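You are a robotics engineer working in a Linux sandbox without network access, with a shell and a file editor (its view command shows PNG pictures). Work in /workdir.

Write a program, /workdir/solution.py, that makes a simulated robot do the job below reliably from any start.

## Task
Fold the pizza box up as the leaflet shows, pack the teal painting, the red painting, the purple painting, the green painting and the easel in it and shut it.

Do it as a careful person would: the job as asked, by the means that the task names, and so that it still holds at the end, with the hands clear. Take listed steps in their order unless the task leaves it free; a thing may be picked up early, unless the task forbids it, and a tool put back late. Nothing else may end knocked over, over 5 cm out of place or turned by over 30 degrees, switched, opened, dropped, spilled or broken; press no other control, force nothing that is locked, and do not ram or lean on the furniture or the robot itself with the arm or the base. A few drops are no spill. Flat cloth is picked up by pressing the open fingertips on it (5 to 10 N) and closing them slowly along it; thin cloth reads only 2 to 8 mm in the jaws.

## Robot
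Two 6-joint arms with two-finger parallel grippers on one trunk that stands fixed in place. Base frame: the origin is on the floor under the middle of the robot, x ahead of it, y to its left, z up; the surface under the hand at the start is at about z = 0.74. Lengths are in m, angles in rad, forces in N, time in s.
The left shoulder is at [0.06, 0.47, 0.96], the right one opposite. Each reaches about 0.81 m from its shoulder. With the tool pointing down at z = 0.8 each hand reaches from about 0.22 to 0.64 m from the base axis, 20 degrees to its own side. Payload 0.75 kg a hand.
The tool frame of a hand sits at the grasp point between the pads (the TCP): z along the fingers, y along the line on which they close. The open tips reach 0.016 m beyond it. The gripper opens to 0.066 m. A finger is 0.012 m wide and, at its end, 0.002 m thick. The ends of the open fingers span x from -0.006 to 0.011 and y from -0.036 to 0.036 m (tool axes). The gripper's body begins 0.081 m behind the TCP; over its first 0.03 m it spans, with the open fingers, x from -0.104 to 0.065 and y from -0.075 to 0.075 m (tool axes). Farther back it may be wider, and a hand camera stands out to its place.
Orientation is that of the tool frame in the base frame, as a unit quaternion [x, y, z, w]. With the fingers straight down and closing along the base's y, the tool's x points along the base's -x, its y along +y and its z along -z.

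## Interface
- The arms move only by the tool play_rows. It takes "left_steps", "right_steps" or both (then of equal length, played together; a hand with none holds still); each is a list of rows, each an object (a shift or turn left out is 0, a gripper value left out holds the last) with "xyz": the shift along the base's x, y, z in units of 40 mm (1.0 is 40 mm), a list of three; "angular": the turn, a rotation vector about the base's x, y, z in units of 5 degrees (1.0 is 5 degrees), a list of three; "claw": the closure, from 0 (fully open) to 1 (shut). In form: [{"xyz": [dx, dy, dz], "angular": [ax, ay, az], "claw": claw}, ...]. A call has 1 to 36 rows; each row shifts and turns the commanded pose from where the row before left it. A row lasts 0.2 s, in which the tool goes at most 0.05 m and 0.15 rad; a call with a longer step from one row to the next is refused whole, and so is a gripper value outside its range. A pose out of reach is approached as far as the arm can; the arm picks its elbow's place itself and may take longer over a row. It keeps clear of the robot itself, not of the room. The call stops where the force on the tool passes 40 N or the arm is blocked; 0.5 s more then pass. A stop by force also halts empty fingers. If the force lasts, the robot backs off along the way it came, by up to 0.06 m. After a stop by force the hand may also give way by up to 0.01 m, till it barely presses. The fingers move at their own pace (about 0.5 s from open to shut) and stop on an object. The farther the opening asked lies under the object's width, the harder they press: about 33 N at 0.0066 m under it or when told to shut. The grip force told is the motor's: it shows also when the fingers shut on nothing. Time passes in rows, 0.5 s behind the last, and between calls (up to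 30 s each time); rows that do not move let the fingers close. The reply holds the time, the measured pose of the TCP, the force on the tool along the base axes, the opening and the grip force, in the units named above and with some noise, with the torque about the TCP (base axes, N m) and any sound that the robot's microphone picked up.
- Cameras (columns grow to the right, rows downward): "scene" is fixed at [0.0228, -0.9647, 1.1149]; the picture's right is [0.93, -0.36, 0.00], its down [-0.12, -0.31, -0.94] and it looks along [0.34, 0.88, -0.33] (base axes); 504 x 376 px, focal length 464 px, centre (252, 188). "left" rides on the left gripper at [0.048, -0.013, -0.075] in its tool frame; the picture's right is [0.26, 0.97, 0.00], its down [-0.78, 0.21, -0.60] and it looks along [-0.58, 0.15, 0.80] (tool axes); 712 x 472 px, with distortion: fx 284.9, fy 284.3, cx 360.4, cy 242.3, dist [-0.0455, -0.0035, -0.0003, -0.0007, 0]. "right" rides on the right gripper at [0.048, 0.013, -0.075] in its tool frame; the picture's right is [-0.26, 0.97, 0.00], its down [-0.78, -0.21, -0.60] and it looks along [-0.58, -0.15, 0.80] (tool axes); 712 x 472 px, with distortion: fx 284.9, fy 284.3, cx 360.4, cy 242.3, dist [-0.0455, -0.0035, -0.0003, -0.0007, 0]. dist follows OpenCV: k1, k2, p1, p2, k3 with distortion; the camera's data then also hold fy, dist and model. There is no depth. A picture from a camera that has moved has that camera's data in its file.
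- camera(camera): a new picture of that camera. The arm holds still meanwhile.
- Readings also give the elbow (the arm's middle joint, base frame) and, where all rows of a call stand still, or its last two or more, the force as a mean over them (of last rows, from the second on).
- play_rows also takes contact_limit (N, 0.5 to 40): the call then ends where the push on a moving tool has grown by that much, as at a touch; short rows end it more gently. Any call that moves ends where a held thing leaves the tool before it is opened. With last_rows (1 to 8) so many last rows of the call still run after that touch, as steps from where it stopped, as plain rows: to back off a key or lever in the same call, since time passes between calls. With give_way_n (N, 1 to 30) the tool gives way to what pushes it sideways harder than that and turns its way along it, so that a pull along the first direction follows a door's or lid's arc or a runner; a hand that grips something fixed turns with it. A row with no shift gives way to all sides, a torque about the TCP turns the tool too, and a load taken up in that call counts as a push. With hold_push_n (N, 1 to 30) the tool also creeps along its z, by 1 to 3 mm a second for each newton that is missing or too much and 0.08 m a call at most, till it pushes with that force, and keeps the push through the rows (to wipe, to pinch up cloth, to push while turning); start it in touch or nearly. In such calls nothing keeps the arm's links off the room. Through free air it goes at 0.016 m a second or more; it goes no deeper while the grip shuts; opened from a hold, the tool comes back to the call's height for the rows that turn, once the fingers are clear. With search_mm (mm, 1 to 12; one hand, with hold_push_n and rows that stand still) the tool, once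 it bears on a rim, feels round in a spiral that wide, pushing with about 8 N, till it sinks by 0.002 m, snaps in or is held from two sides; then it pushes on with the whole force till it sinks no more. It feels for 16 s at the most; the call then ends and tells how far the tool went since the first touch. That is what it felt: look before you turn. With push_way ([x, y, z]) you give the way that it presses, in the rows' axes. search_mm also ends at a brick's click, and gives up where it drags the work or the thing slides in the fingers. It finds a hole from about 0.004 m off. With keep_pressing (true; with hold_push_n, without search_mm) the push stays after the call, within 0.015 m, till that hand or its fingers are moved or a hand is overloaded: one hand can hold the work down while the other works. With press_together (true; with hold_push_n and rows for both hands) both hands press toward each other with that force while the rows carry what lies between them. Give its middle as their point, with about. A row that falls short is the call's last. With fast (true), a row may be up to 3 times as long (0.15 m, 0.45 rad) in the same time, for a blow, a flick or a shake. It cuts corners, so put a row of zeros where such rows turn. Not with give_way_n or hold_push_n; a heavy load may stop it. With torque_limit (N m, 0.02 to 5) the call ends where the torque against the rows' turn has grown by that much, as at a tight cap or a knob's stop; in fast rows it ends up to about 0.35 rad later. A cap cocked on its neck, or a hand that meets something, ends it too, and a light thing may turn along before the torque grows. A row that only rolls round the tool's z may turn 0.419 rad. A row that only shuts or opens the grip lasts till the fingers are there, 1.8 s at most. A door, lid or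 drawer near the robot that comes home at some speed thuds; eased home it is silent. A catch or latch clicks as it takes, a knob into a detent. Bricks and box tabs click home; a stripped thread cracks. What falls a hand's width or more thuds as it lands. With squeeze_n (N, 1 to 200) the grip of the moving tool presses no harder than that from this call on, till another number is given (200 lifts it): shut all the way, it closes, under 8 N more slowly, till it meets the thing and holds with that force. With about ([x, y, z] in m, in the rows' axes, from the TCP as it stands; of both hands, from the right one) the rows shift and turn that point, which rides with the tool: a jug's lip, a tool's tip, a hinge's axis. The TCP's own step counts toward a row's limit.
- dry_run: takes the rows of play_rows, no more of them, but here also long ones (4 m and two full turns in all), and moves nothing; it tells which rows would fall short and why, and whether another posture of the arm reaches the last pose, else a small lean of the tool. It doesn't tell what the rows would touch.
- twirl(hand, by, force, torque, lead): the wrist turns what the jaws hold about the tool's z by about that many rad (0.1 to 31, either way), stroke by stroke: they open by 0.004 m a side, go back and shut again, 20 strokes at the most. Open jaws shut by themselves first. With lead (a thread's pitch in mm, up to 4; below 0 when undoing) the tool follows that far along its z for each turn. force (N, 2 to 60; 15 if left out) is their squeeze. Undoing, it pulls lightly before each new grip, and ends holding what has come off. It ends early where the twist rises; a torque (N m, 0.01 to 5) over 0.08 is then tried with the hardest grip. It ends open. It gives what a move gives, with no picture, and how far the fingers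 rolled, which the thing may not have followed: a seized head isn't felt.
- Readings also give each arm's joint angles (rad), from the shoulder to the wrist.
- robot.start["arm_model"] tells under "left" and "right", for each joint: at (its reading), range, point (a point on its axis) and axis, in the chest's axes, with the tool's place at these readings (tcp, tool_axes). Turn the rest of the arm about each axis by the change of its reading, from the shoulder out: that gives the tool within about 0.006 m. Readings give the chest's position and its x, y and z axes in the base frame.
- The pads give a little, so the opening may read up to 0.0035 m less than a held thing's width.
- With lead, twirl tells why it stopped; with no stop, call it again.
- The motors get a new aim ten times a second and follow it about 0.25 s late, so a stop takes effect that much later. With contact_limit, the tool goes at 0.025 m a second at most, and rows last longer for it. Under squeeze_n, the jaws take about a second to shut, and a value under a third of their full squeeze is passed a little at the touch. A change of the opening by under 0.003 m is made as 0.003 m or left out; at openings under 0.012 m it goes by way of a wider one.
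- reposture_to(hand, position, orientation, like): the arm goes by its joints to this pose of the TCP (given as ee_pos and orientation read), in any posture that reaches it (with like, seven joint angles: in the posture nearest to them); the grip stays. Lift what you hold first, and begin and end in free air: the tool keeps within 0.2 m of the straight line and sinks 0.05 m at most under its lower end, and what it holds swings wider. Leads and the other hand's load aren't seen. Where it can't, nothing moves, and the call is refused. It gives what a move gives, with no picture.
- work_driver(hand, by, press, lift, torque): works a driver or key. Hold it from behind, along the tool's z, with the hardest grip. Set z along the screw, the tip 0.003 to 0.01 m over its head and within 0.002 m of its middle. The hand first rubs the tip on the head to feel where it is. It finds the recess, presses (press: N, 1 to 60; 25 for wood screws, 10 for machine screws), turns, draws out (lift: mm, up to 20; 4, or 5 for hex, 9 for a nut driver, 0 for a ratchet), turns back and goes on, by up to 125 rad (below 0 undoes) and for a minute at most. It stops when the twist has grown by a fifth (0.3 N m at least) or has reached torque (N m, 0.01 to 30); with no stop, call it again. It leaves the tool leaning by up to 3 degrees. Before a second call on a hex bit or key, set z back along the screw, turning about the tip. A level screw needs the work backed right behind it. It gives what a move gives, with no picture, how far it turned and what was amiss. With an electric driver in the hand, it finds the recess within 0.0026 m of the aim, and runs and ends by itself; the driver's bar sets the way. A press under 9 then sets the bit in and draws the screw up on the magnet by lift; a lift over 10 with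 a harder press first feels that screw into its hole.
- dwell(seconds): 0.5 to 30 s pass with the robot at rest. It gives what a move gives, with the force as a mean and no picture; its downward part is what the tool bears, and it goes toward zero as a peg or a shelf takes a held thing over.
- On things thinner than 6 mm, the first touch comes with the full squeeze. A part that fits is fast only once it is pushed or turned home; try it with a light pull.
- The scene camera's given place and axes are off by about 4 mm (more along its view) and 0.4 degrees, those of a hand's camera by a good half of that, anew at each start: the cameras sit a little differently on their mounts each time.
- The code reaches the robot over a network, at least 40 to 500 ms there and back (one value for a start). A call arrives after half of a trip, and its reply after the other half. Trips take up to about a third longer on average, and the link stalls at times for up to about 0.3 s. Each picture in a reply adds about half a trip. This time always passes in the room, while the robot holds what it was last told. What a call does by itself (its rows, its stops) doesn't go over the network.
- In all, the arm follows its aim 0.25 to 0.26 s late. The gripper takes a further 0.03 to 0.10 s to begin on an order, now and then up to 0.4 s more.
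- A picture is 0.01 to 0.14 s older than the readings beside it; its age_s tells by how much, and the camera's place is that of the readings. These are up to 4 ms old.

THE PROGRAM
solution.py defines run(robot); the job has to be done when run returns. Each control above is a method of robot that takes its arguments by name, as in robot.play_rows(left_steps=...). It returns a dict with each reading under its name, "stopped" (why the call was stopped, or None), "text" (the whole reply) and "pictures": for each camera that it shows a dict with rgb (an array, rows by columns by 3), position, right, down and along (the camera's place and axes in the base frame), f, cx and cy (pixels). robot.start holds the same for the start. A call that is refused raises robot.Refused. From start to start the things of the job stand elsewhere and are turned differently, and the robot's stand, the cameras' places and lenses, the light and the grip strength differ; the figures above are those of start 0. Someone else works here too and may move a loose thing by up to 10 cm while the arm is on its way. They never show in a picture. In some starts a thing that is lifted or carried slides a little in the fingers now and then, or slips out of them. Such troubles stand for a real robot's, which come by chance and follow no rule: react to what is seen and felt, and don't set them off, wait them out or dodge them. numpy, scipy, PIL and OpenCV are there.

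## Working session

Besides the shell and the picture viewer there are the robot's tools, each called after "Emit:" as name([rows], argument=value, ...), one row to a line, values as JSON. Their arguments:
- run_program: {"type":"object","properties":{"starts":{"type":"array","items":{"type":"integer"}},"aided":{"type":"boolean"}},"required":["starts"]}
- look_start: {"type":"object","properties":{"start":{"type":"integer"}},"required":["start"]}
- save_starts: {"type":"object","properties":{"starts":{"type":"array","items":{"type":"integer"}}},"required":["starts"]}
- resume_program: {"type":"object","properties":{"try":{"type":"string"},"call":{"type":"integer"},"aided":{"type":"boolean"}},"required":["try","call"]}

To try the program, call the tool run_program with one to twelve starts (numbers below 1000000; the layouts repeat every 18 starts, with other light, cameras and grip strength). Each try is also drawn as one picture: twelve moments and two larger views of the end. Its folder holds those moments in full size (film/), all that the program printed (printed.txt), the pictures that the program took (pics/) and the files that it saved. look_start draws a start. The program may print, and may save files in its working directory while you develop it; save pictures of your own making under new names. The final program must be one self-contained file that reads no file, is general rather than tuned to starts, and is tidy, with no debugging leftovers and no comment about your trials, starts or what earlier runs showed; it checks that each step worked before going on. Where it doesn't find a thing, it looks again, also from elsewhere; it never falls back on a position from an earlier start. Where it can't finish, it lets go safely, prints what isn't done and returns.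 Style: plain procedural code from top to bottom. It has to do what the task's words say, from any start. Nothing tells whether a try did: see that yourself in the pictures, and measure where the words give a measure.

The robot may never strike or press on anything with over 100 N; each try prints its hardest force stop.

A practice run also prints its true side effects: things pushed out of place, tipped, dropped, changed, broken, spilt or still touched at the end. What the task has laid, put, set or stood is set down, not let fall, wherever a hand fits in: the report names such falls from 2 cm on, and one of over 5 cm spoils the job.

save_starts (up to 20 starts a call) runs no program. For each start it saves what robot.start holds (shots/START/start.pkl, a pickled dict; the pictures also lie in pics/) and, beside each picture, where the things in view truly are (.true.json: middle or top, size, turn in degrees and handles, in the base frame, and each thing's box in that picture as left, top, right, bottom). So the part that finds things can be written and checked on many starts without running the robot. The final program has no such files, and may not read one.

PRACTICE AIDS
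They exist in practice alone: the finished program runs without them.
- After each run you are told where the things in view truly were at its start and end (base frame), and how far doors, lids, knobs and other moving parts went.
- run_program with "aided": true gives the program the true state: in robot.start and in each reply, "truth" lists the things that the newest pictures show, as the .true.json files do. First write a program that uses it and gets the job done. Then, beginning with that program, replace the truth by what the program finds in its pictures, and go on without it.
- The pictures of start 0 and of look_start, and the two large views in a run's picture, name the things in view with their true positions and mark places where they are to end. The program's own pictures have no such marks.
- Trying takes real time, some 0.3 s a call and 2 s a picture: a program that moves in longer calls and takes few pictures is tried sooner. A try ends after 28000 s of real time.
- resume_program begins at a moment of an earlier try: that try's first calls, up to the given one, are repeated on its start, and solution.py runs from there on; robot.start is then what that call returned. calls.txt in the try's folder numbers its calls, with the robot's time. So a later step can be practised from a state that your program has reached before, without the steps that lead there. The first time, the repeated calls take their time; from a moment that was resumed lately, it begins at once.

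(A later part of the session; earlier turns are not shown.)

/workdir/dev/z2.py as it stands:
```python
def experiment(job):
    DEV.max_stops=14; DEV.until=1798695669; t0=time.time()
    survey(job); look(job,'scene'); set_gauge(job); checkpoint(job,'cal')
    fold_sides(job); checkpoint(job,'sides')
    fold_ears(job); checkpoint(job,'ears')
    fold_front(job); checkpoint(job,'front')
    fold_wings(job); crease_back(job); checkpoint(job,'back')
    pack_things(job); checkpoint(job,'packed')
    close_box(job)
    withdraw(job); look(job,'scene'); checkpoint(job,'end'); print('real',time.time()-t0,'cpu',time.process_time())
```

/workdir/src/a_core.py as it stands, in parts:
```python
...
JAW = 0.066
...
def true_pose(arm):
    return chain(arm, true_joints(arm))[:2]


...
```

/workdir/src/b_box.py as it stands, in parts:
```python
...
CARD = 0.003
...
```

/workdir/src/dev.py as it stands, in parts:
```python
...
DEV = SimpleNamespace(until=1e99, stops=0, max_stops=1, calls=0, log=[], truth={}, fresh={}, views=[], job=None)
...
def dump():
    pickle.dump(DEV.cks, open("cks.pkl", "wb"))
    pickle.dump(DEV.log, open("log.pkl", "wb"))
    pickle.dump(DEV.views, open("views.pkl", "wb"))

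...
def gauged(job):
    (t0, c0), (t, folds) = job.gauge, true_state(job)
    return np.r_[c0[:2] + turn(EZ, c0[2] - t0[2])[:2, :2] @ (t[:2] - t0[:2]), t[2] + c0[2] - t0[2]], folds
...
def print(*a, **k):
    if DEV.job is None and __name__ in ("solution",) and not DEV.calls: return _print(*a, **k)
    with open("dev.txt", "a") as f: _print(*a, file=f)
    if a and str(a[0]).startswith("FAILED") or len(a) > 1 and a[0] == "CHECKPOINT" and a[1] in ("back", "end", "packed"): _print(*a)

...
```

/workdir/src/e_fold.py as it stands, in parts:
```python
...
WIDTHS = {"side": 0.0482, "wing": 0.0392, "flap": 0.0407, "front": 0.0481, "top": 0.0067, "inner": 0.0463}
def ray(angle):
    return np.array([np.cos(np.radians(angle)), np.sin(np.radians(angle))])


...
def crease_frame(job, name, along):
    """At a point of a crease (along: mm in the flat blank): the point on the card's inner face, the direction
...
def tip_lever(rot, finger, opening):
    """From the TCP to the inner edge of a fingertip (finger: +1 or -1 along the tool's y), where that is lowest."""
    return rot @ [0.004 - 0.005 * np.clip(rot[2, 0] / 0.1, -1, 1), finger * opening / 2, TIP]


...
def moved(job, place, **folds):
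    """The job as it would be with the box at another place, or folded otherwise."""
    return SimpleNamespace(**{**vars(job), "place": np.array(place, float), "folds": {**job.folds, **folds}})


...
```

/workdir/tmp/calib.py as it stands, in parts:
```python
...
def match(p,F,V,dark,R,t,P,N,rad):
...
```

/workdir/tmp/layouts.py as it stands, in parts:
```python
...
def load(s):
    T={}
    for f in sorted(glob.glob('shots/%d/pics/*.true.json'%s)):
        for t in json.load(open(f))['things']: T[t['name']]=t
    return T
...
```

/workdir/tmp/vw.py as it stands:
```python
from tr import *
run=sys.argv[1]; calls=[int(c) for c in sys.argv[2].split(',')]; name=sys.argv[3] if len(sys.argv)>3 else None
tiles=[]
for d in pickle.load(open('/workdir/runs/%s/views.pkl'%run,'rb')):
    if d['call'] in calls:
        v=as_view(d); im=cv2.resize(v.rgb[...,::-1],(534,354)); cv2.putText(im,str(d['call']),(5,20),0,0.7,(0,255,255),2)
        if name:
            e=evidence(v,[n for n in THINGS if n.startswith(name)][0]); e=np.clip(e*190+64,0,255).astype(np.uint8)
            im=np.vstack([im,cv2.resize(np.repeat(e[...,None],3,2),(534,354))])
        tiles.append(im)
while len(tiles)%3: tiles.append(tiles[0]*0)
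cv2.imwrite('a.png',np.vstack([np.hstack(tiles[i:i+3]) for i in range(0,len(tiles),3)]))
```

```bash
cd /workdir/tmp && cat > st2.py <<'EOF'
from tr import *
import re,os
rows=[]
for run in sorted(glob.glob('/workdir/runs/09[45]_*')):
    if not os.path.exists(run+'/dev.txt'): continue
    lines=open(run+'/dev.txt').read().split('\n')
    if not any(l.startswith('-- near wing') for l in lines): continue
    L={c:r for c,n,r,_ in pickle.load(open(run+'/log.pkl','rb')) if n=='play_rows'}; cks=pickle.load(open(run+'/cks.pkl','rb'))
    for i,l in enumerate(lines):
        m=re.match(r'-- ((far|near) (side|wing)|flap)',l)
        if not m: continue
        name=m[1]; a=int(lines[i-1].split()[0]); b=next((int(x.split()[0]) for x in lines[i+1:] if ' locate ' in x),None)
        if b is None: continue
        out=[]; first=None
        for c in range(a+1,b):
            if c not in L or c not in cks: continue
            d,_,T=pickle.loads(cks[c]); job=SimpleNamespace(**d); DEV.truth=T; DEV.fresh=T; arm=job.arms['right']
            pl,f=gauged(job); p,rr=true_pose(arm)
            if first is None: first=f[name]
            if p[2]>0.785: continue
            j=moved(job,pl,**f); along=0 if 'wing' not in name else -225
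            cr,o,up=crease_frame(j,name,along); sg=np.sign(rr[:,1]@o); w=WIDTHS[name.split()[-1]]
            lean=np.degrees(np.arctan2(rr[:,2]@o,-rr[:,2]@up)); th=np.radians(f[name])
            tips=[p+tip_lever(rr,s,arm.opening)-cr for s in (-sg,sg)]; t2=np.array([[t@o,t@up] for t in tips])
            e=np.array([0,-CARD/2])+w*ray(f[name]); s=(e-t2[1])@ray(lean+90)
            out.append((c,lean,f[name],s*1e3,L[c]['right_finger_force'],arm.force[2],t2[0][1]*1e3,(arm.opening-(1-arm.claw)*JAW)*1e3,t2[0][0]*1e3))
        if first is not None and first<3.5: rows.append((run[-7:],name,out,[x for x in lines[i+1:i+3] if 'slip' in x]))
pickle.dump(rows,open('pry.pkl','wb'))
EOF
python3 st2.py; cat > st3.py <<'EOF'
import pickle,sys,numpy as np
for run,name,out,slip in pickle.load(open('pry.pkl','rb')):
    if sys.argv[1] not in name: continue
    k=next((i for i,o in enumerate(out) if o[7]>6 and o[4]>3),None)
    if k is None: continue
    print(run[-2:],name[0]+name.split()[-1][0],'in%.0f s0 %.1f'%(out[k][8],out[k-1][3]),' | '.join('l%.0f t%.0f s%.1f g%.0f F%.0f'%(o[1:6]) if o[2]>1 or i==0 else 'X' for i,o in enumerate(out[k:k+5]) ),'SLIP' if slip else '')
EOF
python3 st3.py wing
```

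```text
18 fw in-22 s0 1.6 l0 t4 s1.3 g10 F17 | l6 t14 s0.9 g14 F20 | l14 t25 s0.7 g14 F18 | l22 t37 s-0.0 g12 F24 | l30 t48 s-0.1 g8 F18 
18 nw in-15 s0 1.6 l0 t4 s1.5 g9 F18 | l6 t13 s1.2 g13 F21 | l13 t23 s1.0 g14 F24 | l22 t34 s0.8 g11 F26 | l29 t13 s-20.5 g0 F11 SLIP
20 fw in-17 s0 -0.6 l0 t4 s-1.1 g10 F21 | l7 t13 s-1.2 g11 F17 | l13 t3 s-13.8 g0 F26 | l2 t3 s-3.7 g0 F10 SLIP
20 fw in-20 s0 1.3 l2 t9 s1.3 g9 F19 | l11 t22 s0.7 g9 F19 | l22 t37 s0.4 g7 F19 | l32 t52 s0.1 g6 F24 | l12 t21 s0.6 g10 F19 
20 nw in-21 s0 -0.3 l0 t5 s-0.2 g11 F19 | l6 t14 s-0.2 g15 F24 | l13 t25 s-0.6 g15 F27 | l21 t36 s-0.5 g13 F29 | l29 t14 s-23.4 g0 F9 SLIP
21 fw in-21 s0 1.1 l0 t5 s1.0 g8 F16 | l6 t13 s0.6 g12 F20 | X | X SLIP
21 fw in-20 s0 1.4 l0 t5 s1.0 g11 F17 | l6 t14 s0.8 g15 F19 | l13 t24 s0.5 g15 F26 | l21 t9 s-15.2 g0 F19 | l4 t9 s0.0 g1 F7 SLIP
21 nw in-15 s0 1.2 l0 t4 s0.7 g8 F14 | l6 t13 s1.0 g12 F18 | l13 t22 s0.3 g12 F24 | l21 t32 s0.1 g11 F26 | l30 t45 s-0.0 g9 F30 
24 fw in-22 s0 2.1 l0 t4 s1.9 g8 F18 | l7 t14 s1.4 g13 F22 | l13 t24 s0.8 g12 F18 | l21 t35 s0.4 g11 F23 | l7 t13 s0.5 g9 F22 
24 nw in-16 s0 1.8 l0 t5 s2.0 g9 F17 | l6 t13 s2.0 g11 F25 | l14 t23 s1.8 g12 F28 | l21 t34 s1.9 g12 F27 | l30 t46 s1.6 g9 F31 
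25 fw in-19 s0 -0.1 l-0 t4 s0.0 g9 F14 | l6 t13 s-0.2 g11 F19 | l13 t23 s-0.6 g11 F21 | l22 t34 s-1.2 g11 F22 | l30 t46 s-1.7 g9 F19 
25 nw in-17 s0 0.5 l-0 t4 s0.8 g9 F24 | l6 t13 s0.5 g11 F27 | l13 t23 s0.2 g11 F26 | l21 t34 s0.0 g11 F28 | l30 t46 s0.2 g10 F26 
29 fw in-19 s0 2.8 l0 t4 s2.6 g10 F17 | l6 t14 s2.6 g12 F21 | l13 t24 s2.6 g13 F22 | l21 t36 s2.3 g12 F21 | l7 t11 s0.1 g0 F25 
29 nw in-16 s0 2.1 l1 t4 s1.9 g10 F22 | l7 t13 s1.6 g12 F18 | X | X SLIP
29 nw in-19 s0 1.9 l0 t4 s1.8 g10 F16 | l7 t13 s0.9 g12 F20 | X | X SLIP
29 nw in-20 s0 2.2 l1 t4 s1.9 g13 F17 | l7 t13 s1.3 g14 F25 | l13 t23 s0.7 g16 F28 | l21 t34 s0.1 g13 F33 | l30 t47 s-0.5 g10 F26 
34 fw in-20 s0 2.5 l-0 t4 s2.5 g10 F16 | l6 t14 s2.4 g11 F22 | l13 t24 s2.4 g11 F20 | l21 t36 s1.9 g11 F20 | l30 t49 s1.1 g10 F21 
34 nw in-18 s0 1.8 l1 t5 s1.9 g9 F24 | l7 t13 s1.4 g10 F23 | l14 t23 s1.1 g11 F29 | l21 t34 s0.7 g12 F29 | l31 t47 s0.2 g10 F26 
19 fw in-24 s0 1.5 l0 t4 s1.3 g8 F17 | l6 t14 s0.5 g13 F18 | l13 t24 s0.2 g12 F21 | l21 t36 s-0.4 g10 F20 | l30 t48 s-1.3 g8 F24 
19 nw in-20 s0 1.4 l0 t5 s1.1 g10 F22 | l7 t14 s1.0 g13 F24 | l13 t3 s-12.4 g0 F20 | l2 t3 s-2.4 g0 F-6 SLIP
19 nw in-16 s0 3.5 l0 t7 s3.2 g11 F20 | l7 t16 s3.0 g14 F22 | l13 t26 s2.7 g14 F25 | l21 t36 s2.7 g12 F28 | l31 t49 s2.3 g9 F28 
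22 fw in-20 s0 3.8 l-0 t4 s3.6 g9 F16 | l6 t13 s3.3 g14 F20 | l13 t23 s3.0 g14 F22 | l21 t35 s2.8 g12 F22 | l30 t47 s1.7 g9 F16 
22 nw in-17 s0 2.4 l0 t4 s2.1 g9 F9 | l7 t13 s1.7 g14 F16 | l14 t22 s1.7 g15 F26 | l22 t32 s1.3 g12 F24 | l30 t43 s0.9 g8 F31 
27 fw in-22 s0 3.6 l0 t5 s3.4 g9 F15 | l6 t14 s2.7 g13 F19 | l13 t25 s3.0 g13 F22 | l21 t36 s2.1 g11 F20 | l7 t12 s0.7 g8 F22 
27 nw in-19 s0 2.7 l1 t4 s2.3 g9 F18 | l7 t13 s2.1 g12 F25 | l13 t22 s1.7 g12 F27 | l21 t33 s1.0 g12 F31 | l30 t46 s0.3 g8 F28 
30 fw in-22 s0 2.7 l-0 t4 s2.6 g10 F20 | l6 t14 s2.2 g12 F18 | X | X SLIP
30 fw in-28 s0 1.0 l-0 t0 s0.9 g6 F19 | l17 t2 s-19.1 g0 F16 | l39 t2 s-42.0 g0 F17 | l25 t2 s-28.5 g0 F6 
30 fw in-23 s0 4.0 l-0 t6 s3.7 g12 F19 | l6 t15 s3.0 g15 F21 | l13 t26 s2.8 g13 F21 | l22 t38 s1.9 g11 F23 | l30 t38 s0.1 g6 F13 
30 nw in-17 s0 1.8 l0 t4 s1.9 g9 F23 | l7 t12 s1.2 g11 F26 | X | X SLIP
30 nw in-18 s0 2.5 l0 t4 s2.0 g12 F24 | l7 t13 s1.7 g16 F28 | X | X SLIP
30 nw in-18 s0 1.8 l1 t5 s2.1 g8 F21 | l7 t13 s1.5 g11 F28 | X | X SLIP
30 nw in-19 s0 2.0 l0 t4 s1.9 g11 F19 | l6 t13 s1.8 g16 F24 | X | X SLIP
30 nw in-17 s0 2.0 l0 t4 s2.0 g10 F19 | l7 t13 s1.7 g12 F22 | X | X SLIP
30 nw in-16 s0 1.8 l1 t4 s2.0 g12 F20 | l7 t13 s1.5 g10 F24 | X | X SLIP
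33 fw in-21 s0 2.0 l-0 t4 s1.7 g8 F18 | l7 t14 s1.5 g13 F19 | l13 t24 s1.1 g12 F21 | l21 t35 s0.4 g10 F22 | l30 t47 s-0.5 g9 F20 
33 nw in-20 s0 2.1 l-0 t4 s2.0 g9 F21 | l7 t15 s2.2 g13 F26 | l13 t24 s1.9 g12 F26 | l21 t37 s1.8 g10 F34 | l30 t50 s1.6 g8 F26 
35 fw in-21 s0 0.4 l0 t4 s-0.0 g11 F18 | l7 t14 s-0.1 g12 F21 | X | X SLIP
35 fw in-20 s0 0.3 l-0 t4 s0.4 g11 F14 | l6 t14 s0.1 g12 F20 | l14 t24 s-0.5 g13 F23 | l21 t35 s-1.0 g13 F25 | l8 t12 s-2.5 g0 F20 
35 nw in-17 s0 0.4 l0 t4 s0.4 g11 F20 | l6 t13 s0.4 g13 F21 | l13 t22 s0.1 g13 F24 | l21 t34 s-0.2 g11 F25 | l30 t46 s-0.3 g8 F27 
41 fw in-22 s0 4.0 l0 t5 s3.7 g8 F16 | l6 t14 s3.4 g12 F17 | l13 t25 s2.6 g14 F22 | l21 t36 s2.2 g10 F23 | l29 t20 s-17.2 g0 F21 SLIP
41 nw in-13 s0 1.4 l22 t32 s0.9 g11 F28 | l29 t14 s-17.4 g0 F14 | l7 t14 s0.7 g0 F-6 SLIP
44 fw in-20 s0 4.0 l0 t5 s3.6 g10 F15 | l7 t15 s3.8 g13 F20 | l13 t25 s4.0 g14 F20 | l21 t37 s3.8 g11 F25 | l7 t13 s1.8 g0 F21 
44 nw in-17 s0 2.1 l1 t4 s1.8 g10 F22 | l7 t13 s1.4 g12 F25 | l14 t22 s0.7 g13 F29 | l22 t32 s-0.1 g13 F26 | l30 t43 s-0.9 g8 F27 
46 fw in-19 s0 0.7 l0 t4 s0.6 g9 F17 | l6 t13 s0.4 g13 F22 | l13 t23 s0.1 g12 F21 | l21 t35 s-0.1 g11 F21 | l30 t47 s-0.8 g9 F20 
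46 nw in-19 s0 1.4 l0 t4 s1.6 g10 F21 | l6 t14 s1.3 g13 F28 | l13 t23 s1.1 g12 F30 | l21 t35 s0.8 g11 F25 | l30 t48 s0.2 g10 F29 
49 fw in-20 s0 1.2 l-0 t4 s1.5 g10 F18 | l6 t13 s1.1 g11 F20 | l13 t24 s0.7 g12 F24 | l21 t35 s0.3 g11 F21 | l30 t48 s-0.8 g8 F18 
49 nw in-16 s0 0.9 l0 t4 s1.0 g8 F19 | l6 t13 s1.0 g11 F22 | l13 t2 s-13.2 g0 F19 | l2 t2 s-2.9 g0 F-5 SLIP
49 nw in-18 s0 1.8 l0 t6 s1.8 g10 F18 | l6 t14 s1.7 g12 F19 | l13 t24 s1.5 g13 F24 | l21 t36 s1.8 g11 F26 | l30 t48 s1.1 g8 F24 
50 fw in-22 s0 0.8 l0 t4 s0.6 g8 F16 | l7 t14 s0.4 g13 F21 | l14 t24 s-0.1 g12 F21 | l22 t36 s-0.8 g10 F22 | l8 t15 s-0.5 g7 F18 
50 nw in-19 s0 1.4 l-0 t4 s1.5 g8 F10 | l6 t13 s1.1 g12 F17 | l13 t22 s0.6 g12 F28 | l21 t34 s0.3 g11 F28 | l30 t46 s-0.6 g8 F28 
52 fw in-22 s0 2.8 l0 t5 s2.3 g9 F18 | l6 t14 s2.0 g12 F21 | l13 t24 s1.5 g12 F20 | l22 t36 s0.8 g11 F19 | l30 t48 s-0.0 g8 F20 
52 nw in-18 s0 1.6 l1 t5 s1.5 g8 F22 | l6 t13 s1.4 g12 F23 | l14 t24 s1.4 g12 F28 | l21 t35 s1.1 g10 F30 | l30 t47 s1.1 g9 F30 
```

```bash
cd /workdir/tmp && python3 vw.py 095_start50 815,817,827 easel; cp a.png b.png; python3 vw.py 095_start35 844,854,827 easel; python3 -c "
import cv2,numpy as np
cv2.imwrite('a.png',np.vstack([cv2.imread('b.png'),cv2.imread('a.png')]))"
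```

```text
(no output)
```

View /workdir/tmp/a.png

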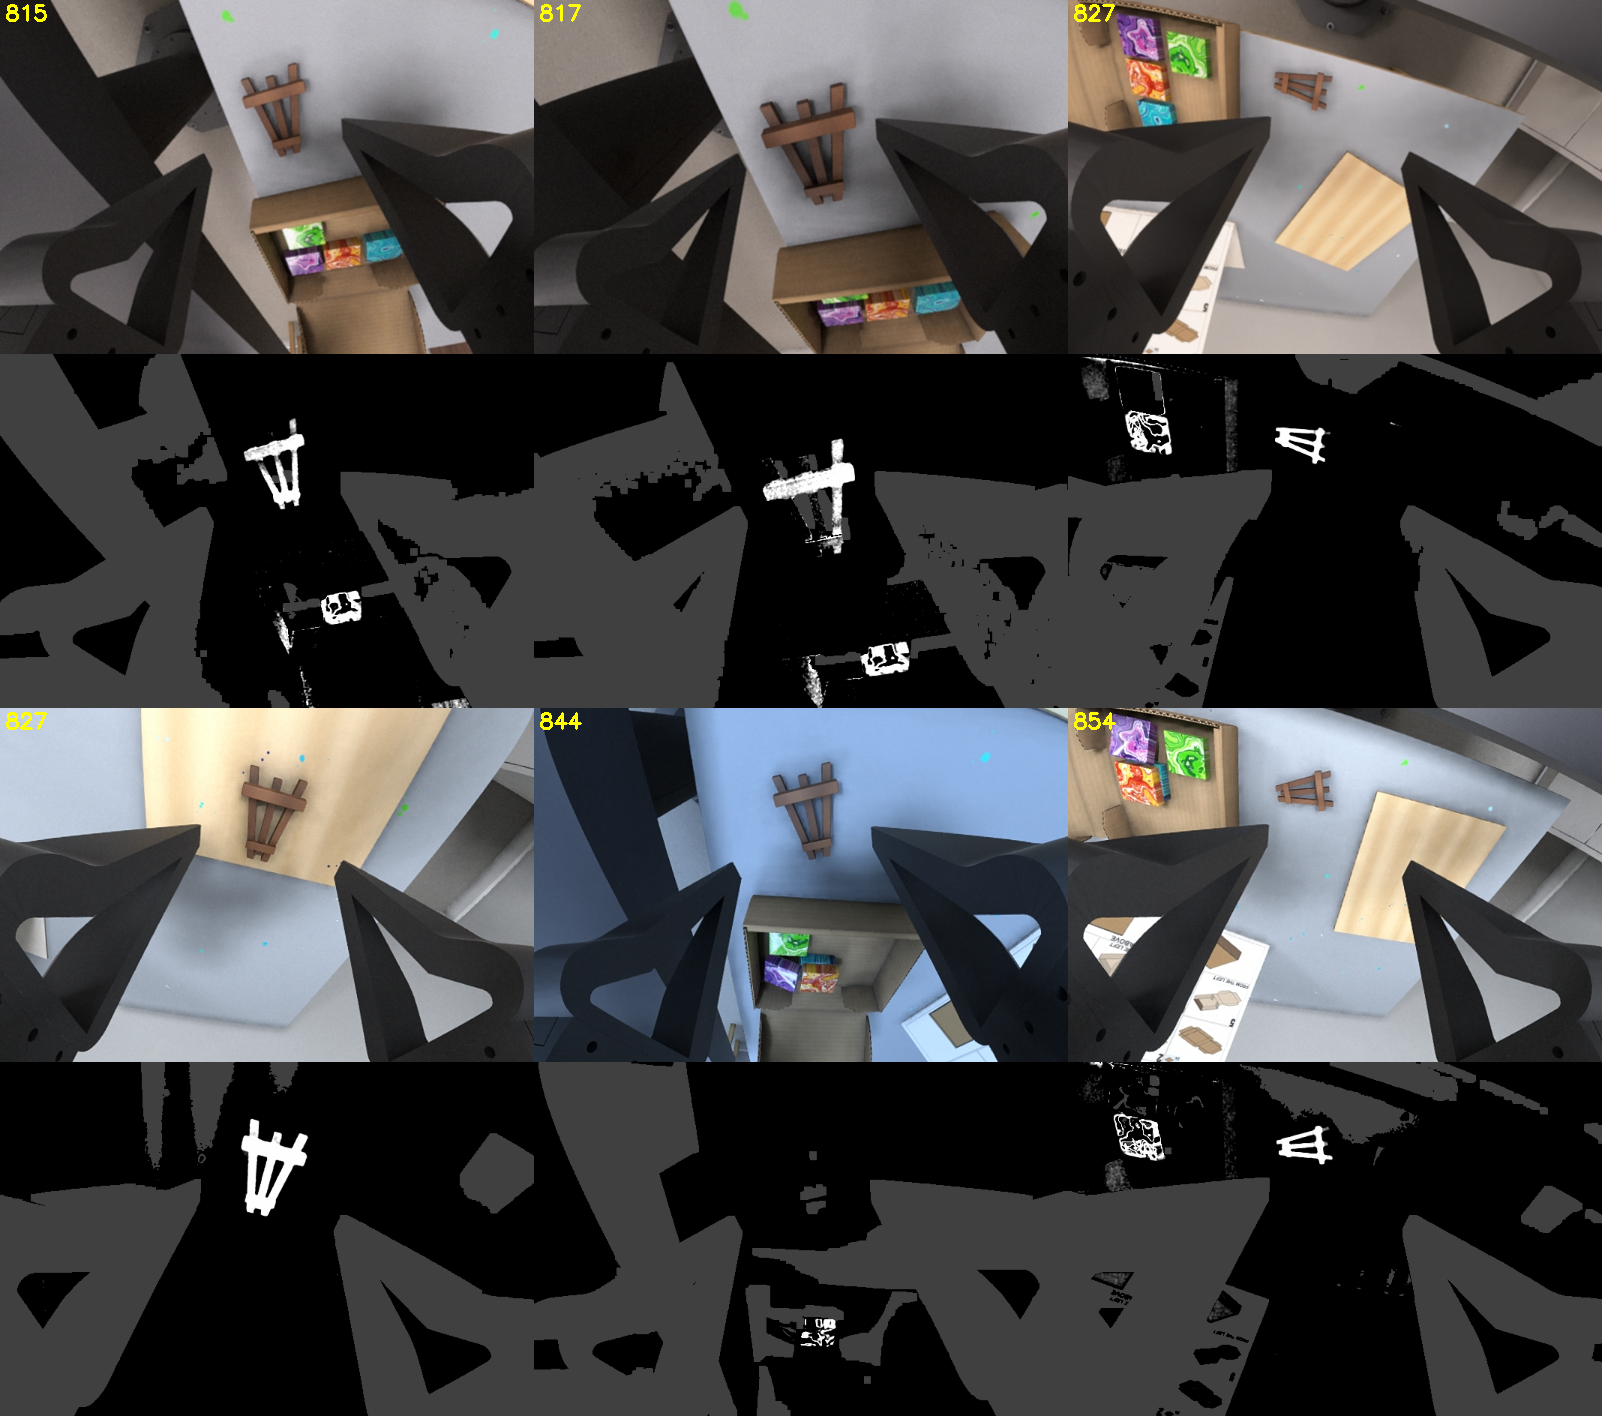

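```bash
cd /workdir && ls src dev tmp | head -150 && wc -l src/*.py && cat mk.sh mkz.sh show.sh
```

```text
dev:
boxm.py
e1.py
e2.py
e3.py
kin.py
none.py
x1.py
x10.py
x11.py
x12.py
x13.py
x14.py
x15.py
x16.py
x17.py
x18.py
x19.py
x2.py
x20.py
x21.py
x22.py
x23.py
x24.py
x25.py
x26.py
x27.py
x28.py
x29.py
x3.py
x30.py
x31.py
x32.py
x33.py
x34.py
x35.py
x36.py
x37.py
x4.py
x5.py
x6.py
x7.py
x8.py
x9.py
y1.py
y2.py
y3.py
y4.py
y5.py
z1.py
z2.py

src:
a_core.py
b_box.py
b_track.py
c_survey.py
dev.py
e_fold.py
f_hem.py
g_lid.py
h_find.py
i_pack.py
j_main.py

tmp:
a.png
b.png
ba.pkl
ba.py
boards.py
c.png
calib.pkl
calib.py
cam.py
ck51.pkl
col.py
e_fold_old.py
ed.py
ev.py
evs.py
f1.txt
f2.txt
fake.py
fb.py
feas.py
fg.py
fh.py
fi.py
fi2.py
fr.py
kfit.py
lag.py
lag2.py
lag3.py
layouts.png
layouts.py
lg.py
m_left_0.png
m_left_1.png
m_right_0.png
m_right_1.png
m_scene_0.png
m_scene_1.png
mkset.py
mont.py
off.py
ov.py
p1.py
p2.py
p3.py
pl.py
port.py
pry.pkl
q.py
rect.py
resnew_0.pkl
resnew_1.pkl
resold_0.pkl
resold_1.pkl
set.pkl
st.py
st2.py
st3.py
stiff.py
stiff2.py
stiff3.py
t1.py
t2.py
t3.py
t4.py
t5.py
t6.py
t7.py
t8.py
t9.py
tr.py
vw.py
   370 src/a_core.py
   259 src/b_box.py
   113 src/b_track.py
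   199 src/c_survey.py
   167 src/dev.py
   441 src/e_fold.py
   179 src/f_hem.py
   197 src/g_lid.py
   116 src/h_find.py
   191 src/i_pack.py
    29 src/j_main.py
  2261 total
#!/bin/bash
# usage: mk.sh exp.py [checkpoint.pkl | runfolder call]
cd /workdir
{ cat src/[a-c]_*.py; cat src/[e-y]_*.py 2>/dev/null; cat src/dev.py
if [ -n "$3" ]; then python3 -c "
import pickle,base64
print('CK = %r' % base64.b64encode(pickle.load(open('runs/$2/cks.pkl','rb'))[$3]).decode())"
elif [ -n "$2" ]; then echo "CK = '$(base64 -w0 $2)'"; else echo "CK = None"; fi
cat $1; } > solution.py
python3 -m py_compile solution.py
#!/bin/bash
cat > /workdir/dev/z2.py <<EOT
def experiment(job):
    DEV.max_stops=14; DEV.until=$(( $(date +%s) + ${1:-80}*60 )); t0=time.time()
    survey(job); look(job,'scene'); set_gauge(job); checkpoint(job,'cal')
    fold_sides(job); checkpoint(job,'sides')
    fold_ears(job); checkpoint(job,'ears')
    fold_front(job); checkpoint(job,'front')
    fold_wings(job); crease_back(job); checkpoint(job,'back')
    pack_things(job); checkpoint(job,'packed')
    close_box(job)
    withdraw(job); look(job,'scene'); checkpoint(job,'end'); print('real',time.time()-t0,'cpu',time.process_time())
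EOT
cd /workdir && ./mk.sh dev/z2.py
#!/bin/bash
# usage: show.sh RUN [pattern]
for d in /workdir/runs/$1_*; do echo "## $d"; grep -E "${2:-.}" $d/dev.txt | cut -c1-${3:-170}; done
```

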